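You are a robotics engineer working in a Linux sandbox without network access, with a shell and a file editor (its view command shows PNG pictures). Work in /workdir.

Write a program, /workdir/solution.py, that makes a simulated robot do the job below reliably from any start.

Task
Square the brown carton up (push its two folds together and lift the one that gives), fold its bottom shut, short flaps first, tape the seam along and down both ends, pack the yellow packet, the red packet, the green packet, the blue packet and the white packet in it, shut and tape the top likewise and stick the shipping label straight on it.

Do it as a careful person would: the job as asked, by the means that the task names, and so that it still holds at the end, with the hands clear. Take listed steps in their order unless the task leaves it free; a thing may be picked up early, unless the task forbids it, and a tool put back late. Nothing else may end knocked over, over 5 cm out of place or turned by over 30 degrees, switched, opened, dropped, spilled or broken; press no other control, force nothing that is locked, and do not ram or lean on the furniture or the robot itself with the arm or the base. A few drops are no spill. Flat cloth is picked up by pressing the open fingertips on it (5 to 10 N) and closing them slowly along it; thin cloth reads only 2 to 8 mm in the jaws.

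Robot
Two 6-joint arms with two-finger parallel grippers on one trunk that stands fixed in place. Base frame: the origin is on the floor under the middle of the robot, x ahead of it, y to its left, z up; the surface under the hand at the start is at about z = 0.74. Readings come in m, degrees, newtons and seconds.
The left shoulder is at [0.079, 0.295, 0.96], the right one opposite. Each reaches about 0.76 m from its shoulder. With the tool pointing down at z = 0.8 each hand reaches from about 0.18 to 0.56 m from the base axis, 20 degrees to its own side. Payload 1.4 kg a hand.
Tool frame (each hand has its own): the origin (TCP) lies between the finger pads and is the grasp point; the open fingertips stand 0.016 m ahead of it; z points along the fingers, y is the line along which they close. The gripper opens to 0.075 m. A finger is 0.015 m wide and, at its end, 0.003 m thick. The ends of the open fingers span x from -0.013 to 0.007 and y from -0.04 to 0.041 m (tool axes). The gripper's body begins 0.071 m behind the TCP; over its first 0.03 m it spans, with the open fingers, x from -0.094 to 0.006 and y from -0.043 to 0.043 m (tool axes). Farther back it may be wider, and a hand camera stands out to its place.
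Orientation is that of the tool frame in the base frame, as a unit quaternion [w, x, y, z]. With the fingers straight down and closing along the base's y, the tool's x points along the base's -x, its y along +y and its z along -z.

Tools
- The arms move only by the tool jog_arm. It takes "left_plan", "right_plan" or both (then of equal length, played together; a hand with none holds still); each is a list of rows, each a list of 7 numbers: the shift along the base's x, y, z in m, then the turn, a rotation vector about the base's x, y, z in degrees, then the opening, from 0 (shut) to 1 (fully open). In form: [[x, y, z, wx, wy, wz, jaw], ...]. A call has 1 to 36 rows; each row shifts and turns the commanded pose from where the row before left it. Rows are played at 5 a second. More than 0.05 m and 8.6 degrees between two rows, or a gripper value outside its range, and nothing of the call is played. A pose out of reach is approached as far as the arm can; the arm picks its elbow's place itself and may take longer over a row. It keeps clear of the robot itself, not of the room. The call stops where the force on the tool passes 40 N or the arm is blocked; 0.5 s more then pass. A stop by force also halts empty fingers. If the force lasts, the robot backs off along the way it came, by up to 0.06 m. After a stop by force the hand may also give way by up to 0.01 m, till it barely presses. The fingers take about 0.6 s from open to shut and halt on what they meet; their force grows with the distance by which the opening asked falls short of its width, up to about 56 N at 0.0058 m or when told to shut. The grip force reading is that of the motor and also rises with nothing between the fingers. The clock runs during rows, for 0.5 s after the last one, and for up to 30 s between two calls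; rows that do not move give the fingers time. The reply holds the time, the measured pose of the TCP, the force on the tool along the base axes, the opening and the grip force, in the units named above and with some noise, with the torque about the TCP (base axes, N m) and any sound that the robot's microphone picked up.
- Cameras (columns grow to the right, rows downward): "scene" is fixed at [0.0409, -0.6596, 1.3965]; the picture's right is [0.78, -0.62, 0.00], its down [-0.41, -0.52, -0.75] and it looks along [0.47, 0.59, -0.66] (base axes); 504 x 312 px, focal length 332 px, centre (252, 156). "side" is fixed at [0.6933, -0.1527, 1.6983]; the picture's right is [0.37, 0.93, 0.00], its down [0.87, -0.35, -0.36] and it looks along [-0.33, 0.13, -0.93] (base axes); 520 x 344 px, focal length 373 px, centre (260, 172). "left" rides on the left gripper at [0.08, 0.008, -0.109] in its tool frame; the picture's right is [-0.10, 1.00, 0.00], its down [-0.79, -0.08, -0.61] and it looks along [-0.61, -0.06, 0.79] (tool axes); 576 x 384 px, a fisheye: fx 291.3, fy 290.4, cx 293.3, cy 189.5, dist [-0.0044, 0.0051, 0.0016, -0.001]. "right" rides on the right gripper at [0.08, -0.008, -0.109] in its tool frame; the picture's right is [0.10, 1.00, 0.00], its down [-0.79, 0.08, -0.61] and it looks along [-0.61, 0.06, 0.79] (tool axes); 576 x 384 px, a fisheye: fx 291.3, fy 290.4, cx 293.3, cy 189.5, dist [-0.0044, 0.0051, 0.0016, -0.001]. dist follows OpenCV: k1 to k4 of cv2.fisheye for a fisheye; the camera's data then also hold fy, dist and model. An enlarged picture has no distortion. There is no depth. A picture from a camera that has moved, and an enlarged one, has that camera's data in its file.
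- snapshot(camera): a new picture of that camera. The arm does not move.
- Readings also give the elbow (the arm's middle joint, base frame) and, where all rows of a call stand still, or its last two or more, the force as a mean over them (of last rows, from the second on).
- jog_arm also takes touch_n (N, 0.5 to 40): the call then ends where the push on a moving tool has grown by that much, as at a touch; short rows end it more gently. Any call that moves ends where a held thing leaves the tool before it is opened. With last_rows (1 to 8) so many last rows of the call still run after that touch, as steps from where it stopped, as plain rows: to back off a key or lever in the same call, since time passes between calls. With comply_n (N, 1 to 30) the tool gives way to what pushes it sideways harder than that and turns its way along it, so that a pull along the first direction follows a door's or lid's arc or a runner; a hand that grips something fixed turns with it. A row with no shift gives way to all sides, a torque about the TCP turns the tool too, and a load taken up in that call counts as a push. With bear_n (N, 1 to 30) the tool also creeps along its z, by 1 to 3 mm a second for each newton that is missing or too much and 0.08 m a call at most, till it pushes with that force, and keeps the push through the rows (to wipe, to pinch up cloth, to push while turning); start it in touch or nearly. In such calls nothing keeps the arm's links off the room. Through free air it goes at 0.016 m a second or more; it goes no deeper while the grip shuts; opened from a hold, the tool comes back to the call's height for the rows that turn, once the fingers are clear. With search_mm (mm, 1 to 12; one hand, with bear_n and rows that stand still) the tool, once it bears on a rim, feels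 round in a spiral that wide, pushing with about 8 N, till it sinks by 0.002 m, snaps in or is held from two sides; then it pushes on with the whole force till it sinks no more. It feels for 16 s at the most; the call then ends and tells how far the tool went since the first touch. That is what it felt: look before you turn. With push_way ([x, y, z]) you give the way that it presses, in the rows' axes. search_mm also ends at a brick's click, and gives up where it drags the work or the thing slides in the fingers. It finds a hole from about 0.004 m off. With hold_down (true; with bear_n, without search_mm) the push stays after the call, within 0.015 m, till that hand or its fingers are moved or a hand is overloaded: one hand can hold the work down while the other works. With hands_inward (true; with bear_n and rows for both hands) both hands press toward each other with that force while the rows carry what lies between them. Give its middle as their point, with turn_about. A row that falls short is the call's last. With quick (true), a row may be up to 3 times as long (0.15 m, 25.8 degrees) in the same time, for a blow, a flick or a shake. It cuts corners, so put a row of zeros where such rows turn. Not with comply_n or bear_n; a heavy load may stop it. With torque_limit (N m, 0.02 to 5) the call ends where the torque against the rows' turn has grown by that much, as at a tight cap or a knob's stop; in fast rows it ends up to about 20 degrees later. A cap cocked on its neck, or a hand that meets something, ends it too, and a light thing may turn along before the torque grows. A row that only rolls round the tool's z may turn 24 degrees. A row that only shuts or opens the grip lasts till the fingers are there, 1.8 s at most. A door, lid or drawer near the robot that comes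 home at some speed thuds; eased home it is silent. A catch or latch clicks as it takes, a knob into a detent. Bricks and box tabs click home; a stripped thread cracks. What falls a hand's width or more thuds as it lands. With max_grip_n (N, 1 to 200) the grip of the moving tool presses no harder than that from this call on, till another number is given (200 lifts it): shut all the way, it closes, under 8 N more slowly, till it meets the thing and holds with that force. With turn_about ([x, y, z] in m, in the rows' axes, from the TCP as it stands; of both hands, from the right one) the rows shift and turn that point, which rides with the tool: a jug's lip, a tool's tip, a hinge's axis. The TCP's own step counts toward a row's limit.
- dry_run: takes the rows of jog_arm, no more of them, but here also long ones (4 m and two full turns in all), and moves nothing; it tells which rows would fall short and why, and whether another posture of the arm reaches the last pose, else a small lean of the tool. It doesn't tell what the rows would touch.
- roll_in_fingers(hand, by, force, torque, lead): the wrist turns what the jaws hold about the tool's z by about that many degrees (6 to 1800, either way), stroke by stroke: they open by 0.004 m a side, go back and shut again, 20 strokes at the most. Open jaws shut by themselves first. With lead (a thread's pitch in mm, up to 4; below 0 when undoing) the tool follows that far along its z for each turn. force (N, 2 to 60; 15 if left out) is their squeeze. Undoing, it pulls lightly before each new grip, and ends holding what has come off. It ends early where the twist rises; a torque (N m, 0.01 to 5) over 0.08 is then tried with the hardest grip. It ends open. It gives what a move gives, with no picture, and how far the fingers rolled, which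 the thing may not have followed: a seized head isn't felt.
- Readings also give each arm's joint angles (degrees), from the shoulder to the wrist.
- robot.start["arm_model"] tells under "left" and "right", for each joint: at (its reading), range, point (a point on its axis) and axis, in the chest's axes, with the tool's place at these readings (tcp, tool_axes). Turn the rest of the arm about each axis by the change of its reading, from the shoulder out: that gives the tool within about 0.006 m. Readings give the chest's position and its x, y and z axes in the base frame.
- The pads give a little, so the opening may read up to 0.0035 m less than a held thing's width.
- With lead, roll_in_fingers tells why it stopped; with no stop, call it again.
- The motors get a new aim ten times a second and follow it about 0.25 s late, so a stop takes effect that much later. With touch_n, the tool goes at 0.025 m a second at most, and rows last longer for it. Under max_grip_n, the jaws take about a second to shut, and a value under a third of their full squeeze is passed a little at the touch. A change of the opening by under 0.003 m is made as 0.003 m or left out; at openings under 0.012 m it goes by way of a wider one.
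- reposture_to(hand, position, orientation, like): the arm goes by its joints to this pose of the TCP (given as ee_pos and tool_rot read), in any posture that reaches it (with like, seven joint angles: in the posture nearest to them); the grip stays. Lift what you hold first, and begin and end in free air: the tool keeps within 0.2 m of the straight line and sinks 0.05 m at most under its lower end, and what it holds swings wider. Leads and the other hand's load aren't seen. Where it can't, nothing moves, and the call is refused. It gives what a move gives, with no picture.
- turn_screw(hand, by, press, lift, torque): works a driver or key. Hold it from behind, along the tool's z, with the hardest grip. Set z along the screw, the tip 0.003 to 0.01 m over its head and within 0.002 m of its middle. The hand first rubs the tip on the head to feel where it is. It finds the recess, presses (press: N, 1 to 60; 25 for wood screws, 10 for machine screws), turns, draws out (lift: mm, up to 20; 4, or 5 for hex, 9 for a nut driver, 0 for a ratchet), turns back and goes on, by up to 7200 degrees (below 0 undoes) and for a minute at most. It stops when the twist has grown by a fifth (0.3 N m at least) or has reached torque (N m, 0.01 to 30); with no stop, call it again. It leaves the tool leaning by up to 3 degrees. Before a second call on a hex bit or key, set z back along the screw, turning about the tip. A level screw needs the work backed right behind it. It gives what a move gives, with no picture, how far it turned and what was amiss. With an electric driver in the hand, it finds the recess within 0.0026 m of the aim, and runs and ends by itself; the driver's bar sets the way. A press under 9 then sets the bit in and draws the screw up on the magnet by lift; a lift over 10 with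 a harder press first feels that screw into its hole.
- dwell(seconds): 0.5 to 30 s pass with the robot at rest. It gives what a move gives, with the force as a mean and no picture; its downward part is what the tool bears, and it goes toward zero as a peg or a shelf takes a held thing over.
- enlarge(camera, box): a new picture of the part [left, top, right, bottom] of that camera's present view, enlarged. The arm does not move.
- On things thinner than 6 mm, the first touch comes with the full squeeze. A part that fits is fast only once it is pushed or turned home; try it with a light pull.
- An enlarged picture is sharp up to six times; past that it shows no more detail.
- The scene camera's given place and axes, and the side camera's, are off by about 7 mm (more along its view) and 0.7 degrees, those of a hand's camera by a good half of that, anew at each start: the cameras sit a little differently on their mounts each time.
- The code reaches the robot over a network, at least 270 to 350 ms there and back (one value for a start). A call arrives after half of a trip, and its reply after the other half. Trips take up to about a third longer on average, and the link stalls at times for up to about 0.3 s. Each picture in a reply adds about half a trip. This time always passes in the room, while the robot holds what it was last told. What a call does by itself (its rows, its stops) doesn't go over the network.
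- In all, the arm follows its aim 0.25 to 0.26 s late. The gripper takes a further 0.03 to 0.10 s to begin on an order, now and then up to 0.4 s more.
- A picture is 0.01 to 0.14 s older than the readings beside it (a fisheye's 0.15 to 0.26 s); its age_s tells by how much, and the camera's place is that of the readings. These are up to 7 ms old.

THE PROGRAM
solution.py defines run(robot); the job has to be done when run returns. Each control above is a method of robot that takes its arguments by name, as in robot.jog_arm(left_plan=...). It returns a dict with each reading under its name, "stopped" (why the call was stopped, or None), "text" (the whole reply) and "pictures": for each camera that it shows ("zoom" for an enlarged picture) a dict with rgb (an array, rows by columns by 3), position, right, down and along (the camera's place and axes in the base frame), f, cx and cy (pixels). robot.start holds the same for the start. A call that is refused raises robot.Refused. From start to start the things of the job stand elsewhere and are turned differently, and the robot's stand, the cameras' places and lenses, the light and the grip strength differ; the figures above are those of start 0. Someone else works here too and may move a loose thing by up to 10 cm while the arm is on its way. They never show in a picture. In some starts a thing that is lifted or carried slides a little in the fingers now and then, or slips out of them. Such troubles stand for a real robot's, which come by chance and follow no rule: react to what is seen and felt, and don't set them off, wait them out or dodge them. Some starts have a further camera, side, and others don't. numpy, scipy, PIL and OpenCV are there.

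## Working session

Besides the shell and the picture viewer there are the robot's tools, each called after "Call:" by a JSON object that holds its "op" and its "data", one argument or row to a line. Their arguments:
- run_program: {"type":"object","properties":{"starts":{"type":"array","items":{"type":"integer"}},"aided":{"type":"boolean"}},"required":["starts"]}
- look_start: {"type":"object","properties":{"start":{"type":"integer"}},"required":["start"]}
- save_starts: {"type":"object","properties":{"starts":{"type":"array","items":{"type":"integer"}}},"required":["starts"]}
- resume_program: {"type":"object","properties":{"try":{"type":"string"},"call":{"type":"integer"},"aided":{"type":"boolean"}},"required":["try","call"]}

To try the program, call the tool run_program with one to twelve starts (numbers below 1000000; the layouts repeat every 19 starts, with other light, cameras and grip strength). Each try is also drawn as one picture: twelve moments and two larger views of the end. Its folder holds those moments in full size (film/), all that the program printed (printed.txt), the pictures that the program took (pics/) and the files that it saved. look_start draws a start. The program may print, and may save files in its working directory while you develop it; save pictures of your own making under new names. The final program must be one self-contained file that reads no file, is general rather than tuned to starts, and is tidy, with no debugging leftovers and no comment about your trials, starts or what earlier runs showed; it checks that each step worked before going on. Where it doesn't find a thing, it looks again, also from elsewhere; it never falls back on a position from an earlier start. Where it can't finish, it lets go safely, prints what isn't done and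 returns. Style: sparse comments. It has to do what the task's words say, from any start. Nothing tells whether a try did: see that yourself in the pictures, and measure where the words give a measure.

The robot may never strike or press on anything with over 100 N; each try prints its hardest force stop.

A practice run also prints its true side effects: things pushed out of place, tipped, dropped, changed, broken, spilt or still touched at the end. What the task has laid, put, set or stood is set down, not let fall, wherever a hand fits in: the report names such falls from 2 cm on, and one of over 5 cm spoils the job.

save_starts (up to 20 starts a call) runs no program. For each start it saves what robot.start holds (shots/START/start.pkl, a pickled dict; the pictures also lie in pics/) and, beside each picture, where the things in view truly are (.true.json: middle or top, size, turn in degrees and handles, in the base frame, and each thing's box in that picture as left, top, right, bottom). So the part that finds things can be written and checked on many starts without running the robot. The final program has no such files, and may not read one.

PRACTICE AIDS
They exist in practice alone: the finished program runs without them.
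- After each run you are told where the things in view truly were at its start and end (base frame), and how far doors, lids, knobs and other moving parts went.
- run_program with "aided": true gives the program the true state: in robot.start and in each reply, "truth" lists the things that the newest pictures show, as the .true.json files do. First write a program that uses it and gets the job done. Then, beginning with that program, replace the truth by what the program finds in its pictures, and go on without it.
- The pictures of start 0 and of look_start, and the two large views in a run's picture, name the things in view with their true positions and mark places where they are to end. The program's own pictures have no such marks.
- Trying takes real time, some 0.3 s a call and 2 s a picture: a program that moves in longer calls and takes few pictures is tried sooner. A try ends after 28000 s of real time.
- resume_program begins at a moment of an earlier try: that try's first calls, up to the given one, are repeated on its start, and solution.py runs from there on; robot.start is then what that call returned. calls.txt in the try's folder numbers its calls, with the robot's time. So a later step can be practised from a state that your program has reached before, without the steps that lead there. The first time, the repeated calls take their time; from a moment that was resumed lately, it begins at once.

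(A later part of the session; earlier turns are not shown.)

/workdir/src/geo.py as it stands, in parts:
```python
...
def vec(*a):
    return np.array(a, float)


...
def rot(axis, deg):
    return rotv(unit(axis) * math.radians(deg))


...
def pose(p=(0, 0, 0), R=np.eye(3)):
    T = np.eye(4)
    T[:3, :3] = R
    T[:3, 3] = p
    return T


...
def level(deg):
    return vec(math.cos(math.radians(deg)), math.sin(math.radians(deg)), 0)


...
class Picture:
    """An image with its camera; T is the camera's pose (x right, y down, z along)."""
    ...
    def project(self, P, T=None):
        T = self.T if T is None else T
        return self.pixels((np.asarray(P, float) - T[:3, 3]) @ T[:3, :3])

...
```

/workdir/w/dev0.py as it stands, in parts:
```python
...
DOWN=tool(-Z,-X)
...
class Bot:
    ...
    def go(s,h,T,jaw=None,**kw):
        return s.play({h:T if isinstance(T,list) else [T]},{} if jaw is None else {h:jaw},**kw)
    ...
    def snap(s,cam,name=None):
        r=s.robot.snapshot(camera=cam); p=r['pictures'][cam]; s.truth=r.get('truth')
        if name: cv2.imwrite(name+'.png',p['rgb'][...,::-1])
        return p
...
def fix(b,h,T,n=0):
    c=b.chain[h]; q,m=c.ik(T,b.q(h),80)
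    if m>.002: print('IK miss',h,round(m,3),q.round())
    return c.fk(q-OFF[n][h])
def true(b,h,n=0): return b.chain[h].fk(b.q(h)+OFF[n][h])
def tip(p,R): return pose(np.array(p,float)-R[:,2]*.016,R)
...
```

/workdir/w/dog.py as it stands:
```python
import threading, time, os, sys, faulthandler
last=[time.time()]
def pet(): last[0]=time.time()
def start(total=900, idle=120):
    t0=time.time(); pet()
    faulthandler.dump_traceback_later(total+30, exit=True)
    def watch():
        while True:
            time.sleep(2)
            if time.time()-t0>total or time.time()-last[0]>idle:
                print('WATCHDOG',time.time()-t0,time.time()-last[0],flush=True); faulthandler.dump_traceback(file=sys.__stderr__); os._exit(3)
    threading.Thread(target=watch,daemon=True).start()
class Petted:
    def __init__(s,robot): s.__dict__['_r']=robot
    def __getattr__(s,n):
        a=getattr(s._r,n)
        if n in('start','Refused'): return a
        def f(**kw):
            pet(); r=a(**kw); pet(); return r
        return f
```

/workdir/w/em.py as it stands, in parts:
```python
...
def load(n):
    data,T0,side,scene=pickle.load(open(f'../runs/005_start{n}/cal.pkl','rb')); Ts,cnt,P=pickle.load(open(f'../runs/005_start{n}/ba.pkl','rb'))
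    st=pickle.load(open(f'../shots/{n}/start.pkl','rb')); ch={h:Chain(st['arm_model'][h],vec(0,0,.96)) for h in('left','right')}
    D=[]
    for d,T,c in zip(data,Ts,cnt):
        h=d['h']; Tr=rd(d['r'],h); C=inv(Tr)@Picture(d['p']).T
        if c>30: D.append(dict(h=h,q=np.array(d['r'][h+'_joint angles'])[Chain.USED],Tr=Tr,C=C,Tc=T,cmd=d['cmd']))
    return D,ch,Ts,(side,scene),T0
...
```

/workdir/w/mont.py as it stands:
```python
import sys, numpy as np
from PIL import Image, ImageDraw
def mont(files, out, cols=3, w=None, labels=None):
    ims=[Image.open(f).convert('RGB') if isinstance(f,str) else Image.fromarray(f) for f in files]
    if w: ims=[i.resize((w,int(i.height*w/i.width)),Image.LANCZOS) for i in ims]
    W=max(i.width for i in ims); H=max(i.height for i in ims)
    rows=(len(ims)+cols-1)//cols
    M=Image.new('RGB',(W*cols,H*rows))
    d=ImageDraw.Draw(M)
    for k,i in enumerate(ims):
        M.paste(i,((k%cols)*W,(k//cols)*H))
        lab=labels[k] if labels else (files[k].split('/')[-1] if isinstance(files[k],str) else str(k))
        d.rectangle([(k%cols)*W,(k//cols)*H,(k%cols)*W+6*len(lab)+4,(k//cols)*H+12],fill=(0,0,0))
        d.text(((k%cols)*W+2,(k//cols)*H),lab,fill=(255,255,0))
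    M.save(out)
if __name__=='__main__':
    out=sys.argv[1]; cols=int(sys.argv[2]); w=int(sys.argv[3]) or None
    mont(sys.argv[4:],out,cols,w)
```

Call:
{"op": "resume_program", "data": {
  "try": "023_start0",
  "call": 103,
  "aided": true
}}

```text
start 0: the program ran to its end; ended at 210 s after 14 calls; force stops 0; side effects: ct carton right is still touched; ct carton left is still touched; ct carton left bottom is still touched; picture: runs/024_start0/film.png
truly, at the start (base frame, m): brown carton middle [0.377, -0.099, 0.742], turned -89.0 degrees; yellow packet middle [0.328, 0.108, 0.757], turned 93.0 degrees; brown carton inside top [0.332, -0.1, 0.828], turned -89.0 degrees; red packet middle [0.227, 0.166, 0.757], turned 83.0 degrees; green packet middle [0.424, 0.13, 0.757], turned -78.0 degrees; blue packet middle [0.408, 0.246, 0.757], turned 23.0 degrees; white packet middle [0.558, 0.033, 0.757], turned -92.0 degrees; shipping label middle [0.582, 0.194, 0.815], turned -97.0 degrees; brown carton left bottom flap middle [0.286, -0.066, 0.749], turned to 0.0 degrees (shut 90.0, open 0.0); brown carton front bottom flap middle [0.283, -0.101, 0.742], turned to 0.0 degrees (shut 90.0, open 0.0); brown carton left wall middle [0.376, -0.064, 0.749], turned to 2.0 degrees (shut 90.0, open 0.0); brown carton back bottom flap middle [0.286, -0.271, 0.752], turned to 0.0 degrees (shut 90.0, open 0.0); brown carton left top flap middle [0.466, -0.062, 0.749], turned to 0.0 degrees (shut 90.0, open 0.0); label feeder middle [0.608, 0.191, 0.777], turned -97.0 degrees; brown carton front top flap middle [0.471, -0.097, 0.742], turned to 0.0 degrees (shut 90.0, open 0.0); brown carton back wall middle [0.38, -0.269, 0.752], turned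 to 178.0 degrees (shut 90.0, open 0.0)
truly, at the end (base frame, m): brown carton middle [0.422, -0.194, 0.742], turned -85.0 degrees; yellow packet middle [0.328, 0.108, 0.757], turned 93.0 degrees; red packet middle [0.227, 0.166, 0.757], turned 83.0 degrees; green packet middle [0.424, 0.13, 0.757], turned -78.0 degrees; blue packet middle [0.408, 0.246, 0.757], turned 23.0 degrees; white packet middle [0.558, 0.033, 0.757], turned -92.0 degrees; shipping label middle [0.582, 0.194, 0.815], turned -97.0 degrees; brown carton left wall middle [0.412, -0.074, 0.829], turned to 89.1 degrees (shut 90.0, open 0.0); brown carton right wall middle [0.433, -0.317, 0.829], turned to 89.1 degrees (shut 90.0, open 0.0); brown carton left bottom flap middle [0.323, -0.084, 0.829], turned to 3.2 degrees (shut 90.0, open 0.0); brown carton right bottom flap middle [0.343, -0.325, 0.829], turned to -1.3 degrees (shut 90.0, open 0.0); brown carton left top flap middle [0.502, -0.067, 0.828], turned to 1.3 degrees (shut 90.0, open 0.0); brown carton right top flap middle [0.522, -0.309, 0.828], turned to 0.0 degrees (shut 90.0, open 0.0); brown carton back wall middle [0.423, -0.197, 0.916], turned to 90.9 degrees (shut 90.0, open 0.0); brown carton back bottom flap middle [0.33, -0.204, 0.916], turned to 0.0 degrees (shut 90.0, open 0.0); red tape gun middle [0.338, -0.474, 0.769], turned 5.0 degrees
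truly, parts that move: brown carton left bottom flap turns from 90 (shut) to 0 (open) degrees: 0 at the start, 0 to 4.3 on the way, 3.2 at the end; brown carton front bottom flap turns from 90 (shut) to 0 (open) degrees: 0 at the start, 0 to 1.7 on the way, 1.7 at the end; brown carton left wall turns from 90 (shut) to 0 (open) degrees: 2 at the start, 2 to 92.5 on the way, 89.1 at the end; brown carton back bottom flap turns from 90 (shut) to 0 (open) degrees: 0 at the start, 0 to 0 on the way, 0 at the end; brown carton left top flap turns from 90 (shut) to 0 (open) degrees: 0 at the start, 0 to 1.3 on the way, 1.3 at the end; brown carton front top flap turns from 90 (shut) to 0 (open) degrees: 0 at the start, 0 to 0 on the way, 0 at the end; brown carton back wall turns from 90 (shut) to 0 (open) degrees: 178 at the start, 87.5 to 178 on the way, 90.9 at the end; brown carton right wall turns from 90 (shut) to 0 (open) degrees: 92.5 at the start, 88.3 to 92.5 on the way, 89.1 at the end
```

```bash
cd /workdir; d=$(./last); cat $d/log.txt | cut -c1-170
```

```text
(0, 0.02, -0.014)
t190 l p[ 0.381 -0.063  0.841] e[  7.  18. -17.] er6.7 F[-2.7 10.4  5.2] o0.0745 g0 q[ 53  34 137 -61  90 -60]
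t190 r p[ 0.409 -0.331  0.848] e[ 5. -9. -6.] er4.7 F[-1.3 -7.6  3.6] o0.0000 g41 q[-29  38 105  43  38  22]
      [('left ', [0.402, -0.075, 0.829]), ('right', [0.421, -0.318, 0.829])]
(0, 0, -0.014)
t193 l p[ 0.382 -0.064  0.823] e[  8.  18. -15.] er6.3 F[-2.7 12.5  5.1] o0.0745 g1 q[ 53  39 136 -66  91 -60]
t193 r p[ 0.41  -0.331  0.829] e[ 6. -9. -5.] er4.7 F[-0.6 -8.6  3.8] o0.0000 g42 q[-29  41 105  40  38  22]
      [('right', [0.424, -0.318, 0.829]), ('left ', [0.402, -0.075, 0.829])]
(-0.03, 0, -0.014)
t196 l p[ 0.351 -0.067  0.818] e[  7.  18. -20.] er6.4 F[ 2.2  4.5 -6.7] o0.0745 g0 q[ 58  39 140 -68  94 -59]
t196 r p[ 0.383 -0.335  0.825] e[ 9. -9. -9.] er4.7 F[ 4.7 -9.8 -3.6] o0.0000 g41 q[-32  39 111  39  38  18]
      [('right', [0.416, -0.32, 0.829]), ('left ', [0.397, -0.077, 0.829])]
(0, 0, -0.014)
t200 l p[ 0.383 -0.065  0.827] e[  9.  17. -11.] er6.2 F[-4.4 10.1  3.7] o0.0745 g0 q[ 53  39 136 -67  91 -59]
t200 r p[ 0.409 -0.332  0.827] e[  5. -10.  -7.] er4.9 F[-1.3 -6.5  2.3] o0.0000 g41 q[-29  42 105  40  38  22]
      [('right', [0.436, -0.318, 0.829]), ('left ', [0.419, -0.075, 0.829])]
(-0.015, 0, -0.03)
t202 l p[ 0.378 -0.069  0.826] e[ 17.  30. -11.] er9.7 F[-4.6 23.6 10.6] o0.0750 g2 q[ 56  40 135 -66  97 -59]
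t202 r p[ 0.403 -0.332  0.814] e[ 15. -23. -20.] er10.7 F[  4.1 -19.5  -3.6] o0.0000 g41 q[-29  38 112  30  41  22]
      [('left ', [0.417, -0.075, 0.83]), ('right', [0.447, -0.317, 0.83])]
(-0.015, 0.03, -0.03)
t206 l p[ 0.374 -0.068  0.843] e[ 13.  32. -25.] er10.7 F[ 1.  12.1 -5.9] o0.0745 g0 q[ 56  34 136 -57  97 -59]
t206 r p[ 0.403 -0.33   0.844] e[ 16. -22. -20.] er10.5 F[  2.6 -16.1  -4. ] o0.0000 g42 q[-28  34 110  36  41  22]
      [('left ', [0.412, -0.074, 0.829]), ('right', [0.434, -0.317, 0.829])]
(-0.015, 0.06, -0.03)
t209 l p[ 0.375 -0.067  0.871] e[ 14.  32. -26.] er10.8 F[-2.5 16.3 -5.8] o0.0745 g0 q[ 56  27 136 -51  97 -59]
t209 r p[ 0.402 -0.33   0.874] e[ 15. -22. -20.] er10.3 F[  4.6 -17.6  -4.4] o0.0000 g42 q[-28  30 109  42  41  23]
      [('left ', [0.412, -0.074, 0.829]), ('right', [0.433, -0.317, 0.829])]
```

```bash
cd /workdir; cat > solution.py <<'E'
import sys; sys.path.insert(0,'/workdir/w')
from dev0 import *
def run(robot):
    sys.stdout=open('log.txt','w',buffering=1)
    b=Bot(robot,400)
    b.jaw={'left':0,'right':0}
    b.go('left',pose(vec(.28,.45,1.0),DOWN),show=False)
    def where():
        b.snap('side'); return [np.array(t['centre']) for t in b.truth if t['name'] in('brown carton back top flap',)]
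    for name,x,y,Rr in (('left wall',.38,-.07,DOWN),('left flap',.28,-.07,DOWN),('back flap',.28,-.2,DOWN),('back wall 48 straight',.39,-.2,rot(Y,-48)@DOWN),('back wall 38 sloped',.36,-.2,rot(Y,38)@DOWN),('back wall 50 side',.39,-.2,rot(Y,-50)@rot(Z,90)@DOWN),('left wall 30',.39,-.07,rot(Y,-30)@DOWN)):
        print(name); z=.744 if y>-.1 else .747
        R=lambda x,y,z:fix(b,'right',tip(vec(x,y,z),Rr))
        b.go('right',R(x,y,.82),show=False); b.go('right',R(x,y,.77),step=.015,show=False); b.go('right',R(x,y,z),step=.005,hold=1); a=where()
        b.go('right',R(x,y-.03,z),step=.008,hold=1); c=where(); print('     moved',a,c)
        b.go('right',R(x,y+.012,z),step=.008,show=False)
        b.go('right',R(x,y,.82),show=False)
E
cd w; python3 fake0.py 0; grep -i "miss\|reach" /tmp/fk/log.txt
```

```text
IK miss right 0.055 [13. 66. 53. 88. 82. 10.]
IK miss right 0.015 [13. 72. 55. 88. 82. 10.]
IK miss right 0.006 [14. 75. 53. 88. 81. 11.]
IK miss right 0.055 [13. 66. 53. 88. 82. 10.]
```

Call:
{"op": "run_program", "data": {
  "starts": [0],
  "aided": true
}}

```text
start 0: the program ran to its end; ended at 93 s after 57 calls; force stops 1, the hardest at 43 N; side effects: none; picture: runs/025_start0/film.png
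truly, at the start (base frame, m): brown carton middle [0.377, -0.099, 0.742], turned -89.0 degrees; yellow packet middle [0.328, 0.108, 0.757], turned 93.0 degrees; brown carton inside top [0.332, -0.1, 0.828], turned -89.0 degrees; red packet middle [0.227, 0.166, 0.757], turned 83.0 degrees; green packet middle [0.424, 0.13, 0.757], turned -78.0 degrees; blue packet middle [0.408, 0.246, 0.757], turned 23.0 degrees; white packet middle [0.558, 0.033, 0.757], turned -92.0 degrees; shipping label middle [0.582, 0.194, 0.815], turned -97.0 degrees; brown carton left bottom flap middle [0.286, -0.066, 0.749], turned to 0.0 degrees (shut 90.0, open 0.0); brown carton front bottom flap middle [0.283, -0.101, 0.742], turned to 0.0 degrees (shut 90.0, open 0.0); brown carton left wall middle [0.376, -0.064, 0.749], turned to 2.0 degrees (shut 90.0, open 0.0); brown carton back bottom flap middle [0.286, -0.271, 0.752], turned to 0.0 degrees (shut 90.0, open 0.0); brown carton left top flap middle [0.466, -0.062, 0.749], turned to 0.0 degrees (shut 90.0, open 0.0); label feeder middle [0.608, 0.191, 0.777], turned -97.0 degrees; brown carton front top flap middle [0.471, -0.097, 0.742], turned to 0.0 degrees (shut 90.0, open 0.0); brown carton back wall middle [0.38, -0.269, 0.752], turned to 178.0 degrees (shut 90.0, open 0.0)
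truly, at the end (base frame, m): brown carton middle [0.397, -0.095, 0.742], turned -93.0 degrees; yellow packet middle [0.328, 0.108, 0.757], turned 93.0 degrees; brown carton inside top [0.353, -0.093, 0.828], turned -93.0 degrees; red packet middle [0.227, 0.166, 0.757], turned 83.0 degrees; green packet middle [0.424, 0.13, 0.757], turned -78.0 degrees; blue packet middle [0.408, 0.246, 0.757], turned 23.0 degrees; white packet middle [0.565, 0.032, 0.757], turned -86.0 degrees; shipping label middle [0.582, 0.194, 0.815], turned -97.0 degrees; brown carton left wall middle [0.399, -0.06, 0.749], turned to 2.0 degrees (shut 90.0, open 0.0); brown carton left bottom flap middle [0.309, -0.056, 0.748], turned to 0.2 degrees (shut 90.0, open 0.0); brown carton front bottom flap middle [0.304, -0.091, 0.742], turned to 0.0 degrees (shut 90.0, open 0.0); brown carton left top flap middle [0.489, -0.064, 0.749], turned to 0.0 degrees (shut 90.0, open 0.0); brown carton front top flap middle [0.491, -0.099, 0.742], turned to 0.0 degrees (shut 90.0, open 0.0); brown carton back wall middle [0.39, -0.265, 0.752], turned to 178.0 degrees (shut 90.0, open 0.0); brown carton back bottom flap middle [0.296, -0.261, 0.751], turned to 0.4 degrees (shut 90.0, open 0.0); brown carton back top flap middle [0.484, -0.269, 0.751], turned to 0.4 degrees (shut 90.0, open 0.0)
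truly, parts that move: brown carton left bottom flap turns from 90 (shut) to 0 (open) degrees: 0 at the start, 0 to 0.4 on the way, 0.2 at the end; brown carton front bottom flap turns from 90 (shut) to 0 (open) degrees: 0 at the start, 0 to 0 on the way, 0 at the end; brown carton left wall turns from 90 (shut) to 0 (open) degrees: 2 at the start, 2 to 2 on the way, 2 at the end; brown carton back bottom flap turns from 90 (shut) to 0 (open) degrees: 0 at the start, 0 to 0.5 on the way, 0.4 at the end; brown carton left top flap turns from 90 (shut) to 0 (open) degrees: 0 at the start, 0 to 0 on the way, 0 at the end; brown carton front top flap turns from 90 (shut) to 0 (open) degrees: 0 at the start, 0 to 0 on the way, 0 at the end; brown carton back wall turns from 90 (shut) to 0 (open) degrees: 178 at the start, 178 to 178 on the way, 178 at the end; brown carton back top flap turns from 90 (shut) to 0 (open) degrees: 0 at the start, 0 to 0.5 on the way, 0.4 at the end
```

```bash
cd /workdir; d=$(./last); cat $d/log.txt | cut -c1-130
```

```text
left wall
t9 r p[ 0.381 -0.07   0.766] e[-1.  0.  5.] er0.7 F[ 0.4 -0.5  6. ] o0.0000 g38 q[33 48 87 45 91 30]
t11 r p[ 0.381 -0.086  0.765] e[-1. 14.  5.] er4.0 F[4.5 6.8 7.6] o0.0000 g38 q[30 45 93 40 88 28]
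     moved [array([ 0.474, -0.267,  0.752])] [array([ 0.473, -0.279,  0.752])]
left flap
t21 r p[ 0.28  -0.073  0.765] e[-1. -2.  5.] er1.0 F[ 0.3  0.4 11.3] o0.0000 g38 q[ 42  34 113  33  91  38]
t23 r p[ 0.281 -0.088  0.765] e[-1. 13.  5.] er4.0 F[2.1 5.5 8.4] o0.0000 g38 q[ 38  31 119  28  88  36]
     moved [array([ 0.473, -0.27 ,  0.752])] [array([ 0.473, -0.281,  0.752])]
back flap
t33 r p[ 0.279 -0.204  0.767] e[-3. -1.  4.] er0.8 F[-0.9 -0.6 18.5] o0.0000 g38 q[ 22  23 132  26  92  18]
t35 r p[ 0.279 -0.214  0.767] e[-4. 18.  3.] er5.7 F[ 1.5  6.4 12. ] o0.0000 g38 q[ 16  21 134  23  86  14]
     moved [array([ 0.47 , -0.273,  0.752])] [array([ 0.469, -0.279,  0.752])]
back wall 48 straight
t45 r p[ 0.389 -0.197  0.77 ] e[ 9.  4. 10.] er3.5 F[-2.4 -1.4  8.8] o0.0000 g38 q[ 25  25 155 -49 109  14]
t48 r p[ 0.39 -0.23  0.77] e[10.  2. 10.] er4.0 F[1.6 1.  1.4] o0.0000 g38 q[ 18  24 158 -54 105  10]
     moved [array([ 0.468, -0.278,  0.752])] [array([ 0.468, -0.278,  0.752])]
back wall 38 sloped
IK miss right 0.055 [13. 66. 53. 88. 82. 10.]
IK miss right 0.015 [13. 72. 55. 88. 82. 10.]
t58 r p[ 0.371 -0.2    0.768] e[-1.  2. 10.] er0.7 F[-1.8  0.1 12.9] o0.0000 g38 q[13 74 54 89 83  8]
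t61 r p[ 0.365 -0.222  0.771] e[-7. 10. 12.] er2.7 F[6.9 6.5 8.5] o0.0000 g38 q[10 72 58 89 83  4]
     moved [array([ 0.459, -0.279,  0.752])] [array([ 0.449, -0.295,  0.751])]
IK miss right 0.006 [14. 75. 53. 88. 81. 11.]
STOP stopped in row 6 (right hand): the force on the tool passed its limit at 43 N (the readings are from after the stop); the com
IK miss right 0.055 [13. 66. 53. 88. 82. 10.]
   >> ['right hand out of reach, approached as far as the arm can: row 1 (row 1: joint 4 at its end (1 is at the shoulder); short 
back wall 50 side
t72 r p[ 0.385 -0.201  0.769] e[ 5. -2.  6.] er2.1 F[-3.9 -0.9 10.4] o0.0000 g0 q[ 37  37 155 -58 119 -68]
t74 r p[ 0.388 -0.225  0.769] e[8. 4. 7.] er2.9 F[0.  3.2 5.5] o0.0000 g0 q[ 31  38 159 -66 113 -72]
     moved [array([ 0.468, -0.286,  0.751])] [array([ 0.471, -0.299,  0.751])]
left wall 30
t86 r p[ 0.382 -0.074  0.766] e[-1. -3.  5.] er1.3 F[-11.   -4.7  29.8] o0.0000 g0 q[ 41  32 120   4 111  33]
t88 r p[ 0.396 -0.082  0.768] e[12. 18.  8.] er6.4 F[-1.6  5.6 11.3] o0.0000 g0 q[ 37  30 126  -6 107  31]
     moved [array([ 0.47 , -0.268,  0.751])] [array([ 0.484, -0.274,  0.751])]
```

```bash
cd /workdir
cat > w/lay.py <<'E'
from dev0 import *
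from mont import mont
def truth(n):
    T={}
    for c in ('side','scene','left','right'):
        try:
            for t in json.load(open(f'/workdir/shots/{n}/pics/000_{c}.true.json'))['things']: T[t['name']]=t
        except FileNotFoundError: pass
    return T
if __name__=='__main__':
  ims=[]; s=.0032
  for n in range(19):
    S=pickle.load(open(f'../shots/{n}/start.pkl','rb')); T=truth(n)
    cam='side' if 'side' in S['pictures'] else 'scene'; pic=Picture(S['pictures'][cam])
    A,B=np.meshgrid(np.arange(.85,0,-s),np.arange(.5,-.7,-s),indexing='ij'); P=np.stack([A,B,A*0+.745],-1)
    uv=pic.project(P).astype(np.float32); im=cv2.remap(pic.rgb,uv[...,0],uv[...,1],cv2.INTER_LINEAR)
    px=lambda p:(int((.5-p[1])/s),int((.85-p[0])/s))
    def rect(c,yaw,a,b,col):
        u=level(yaw); v=np.cross(Z,u); cv2.polylines(im,[np.array([px(np.array(c)+u*a*i/2+v*b*j/2) for i,j in((1,1),(1,-1),(-1,-1),(-1,1))])],True,col,1)
    for k,t in T.items():
        if k=='brown carton': rect(np.array(t['centre'])+level(t['yaw'])*.085,t['yaw'],.41,.27,(0,255,255))
        elif 'packet' in k or 'feeder' in k or 'gun' in k: rect(t['centre'],t['yaw'],*t['size'][:2],(255,0,255))
    for y in(-.3,0,.3): cv2.circle(im,px((.06,y)),4,(0,255,0),-1); cv2.circle(im,px((.4,y)),2,(0,255,0),-1)
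    ims.append(im)
  mont(ims,'a.png',5)
E
cd w; python3 lay.py
```

```text
(no output)
```

View /workdir/w/a.png

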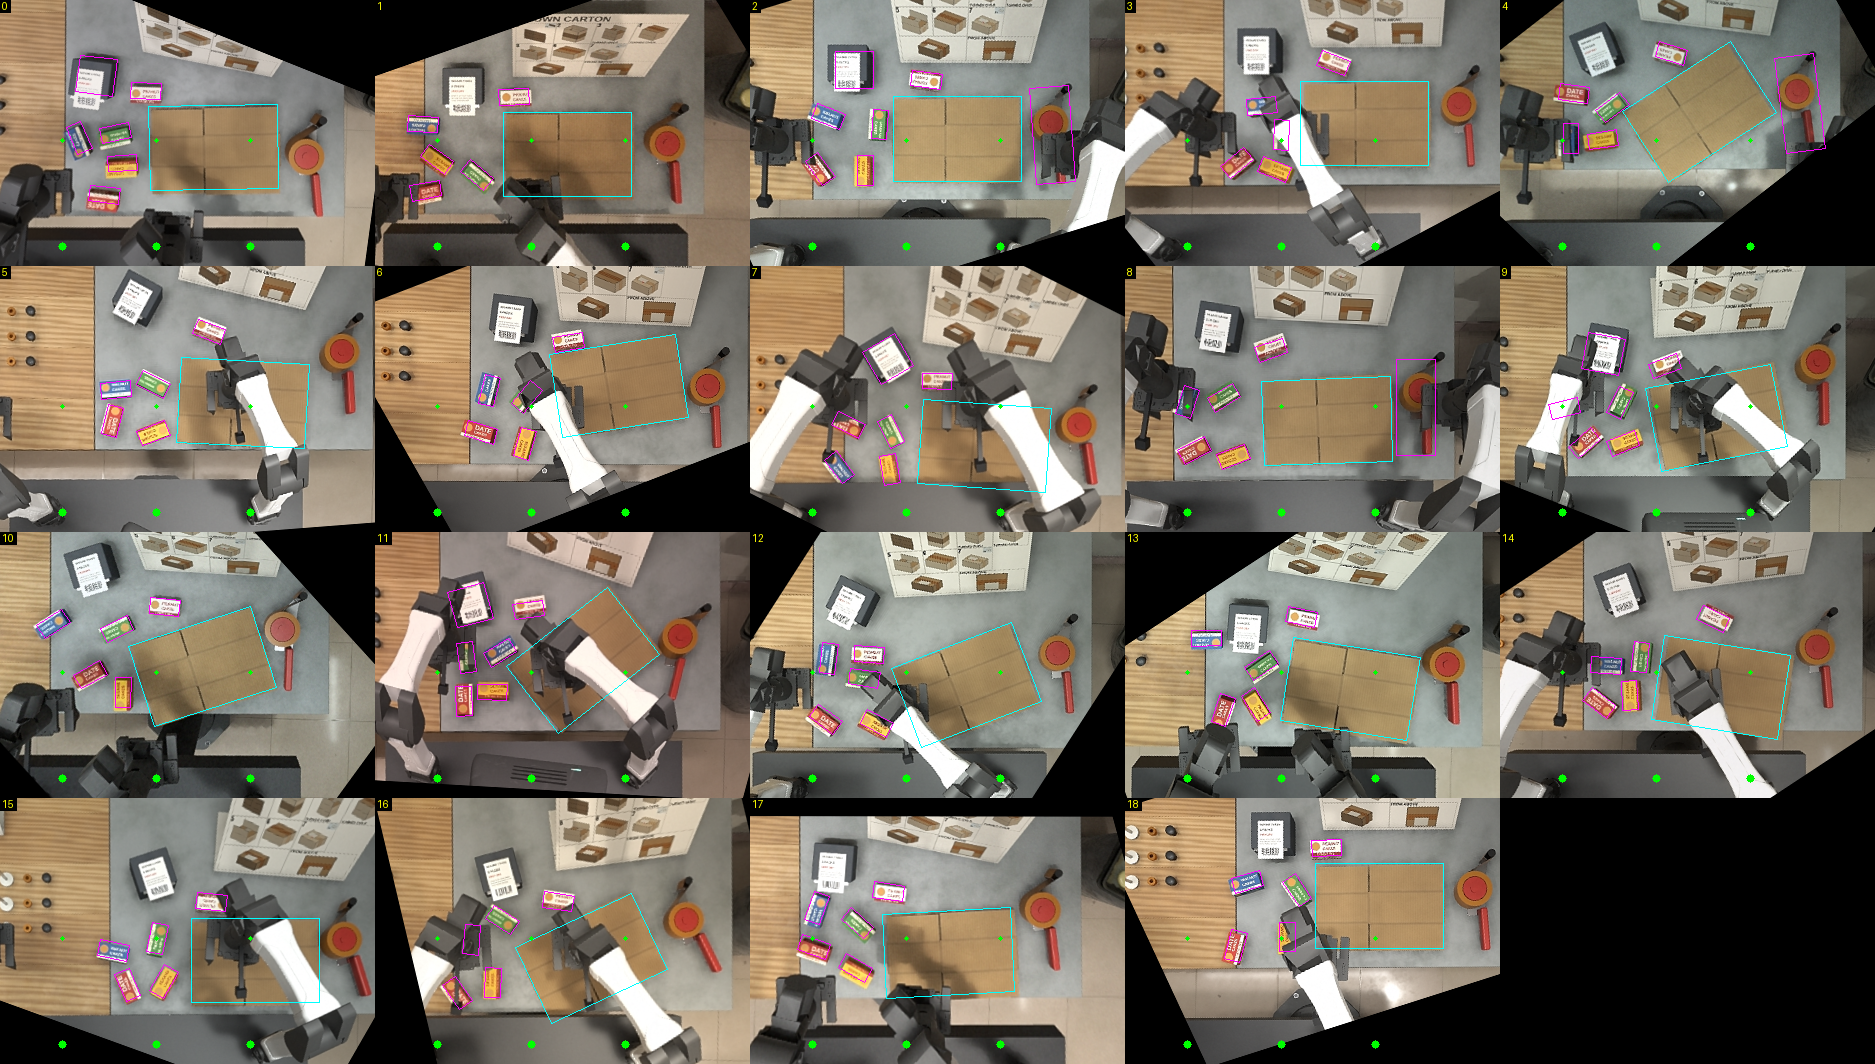

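```bash
cd /workdir; ls; ls w src runs
```

```text
last
pics
runs
shots
solution.py
src
start0
w
runs:
002_start0
003_start0
004_start2
005_start0
005_start1
005_start17
005_start8
006_start0
007_start0
008_start0
009_start0
010_start0
011_start0
012_start0
013_start0
014_start0
015_start0
016_start0
017_start0
018_start0
019_start0
020_start0
021_start0
022_start0
023_start0
024_start0
025_start0

src:
__pycache__
geo.py

w:
__pycache__
a.png
b.png
ba.py
c.png
dev0.py
dog.py
em.py
fake0.py
gv.py
gv2.py
lay.py
mont.py
t1.py
t2.py
```

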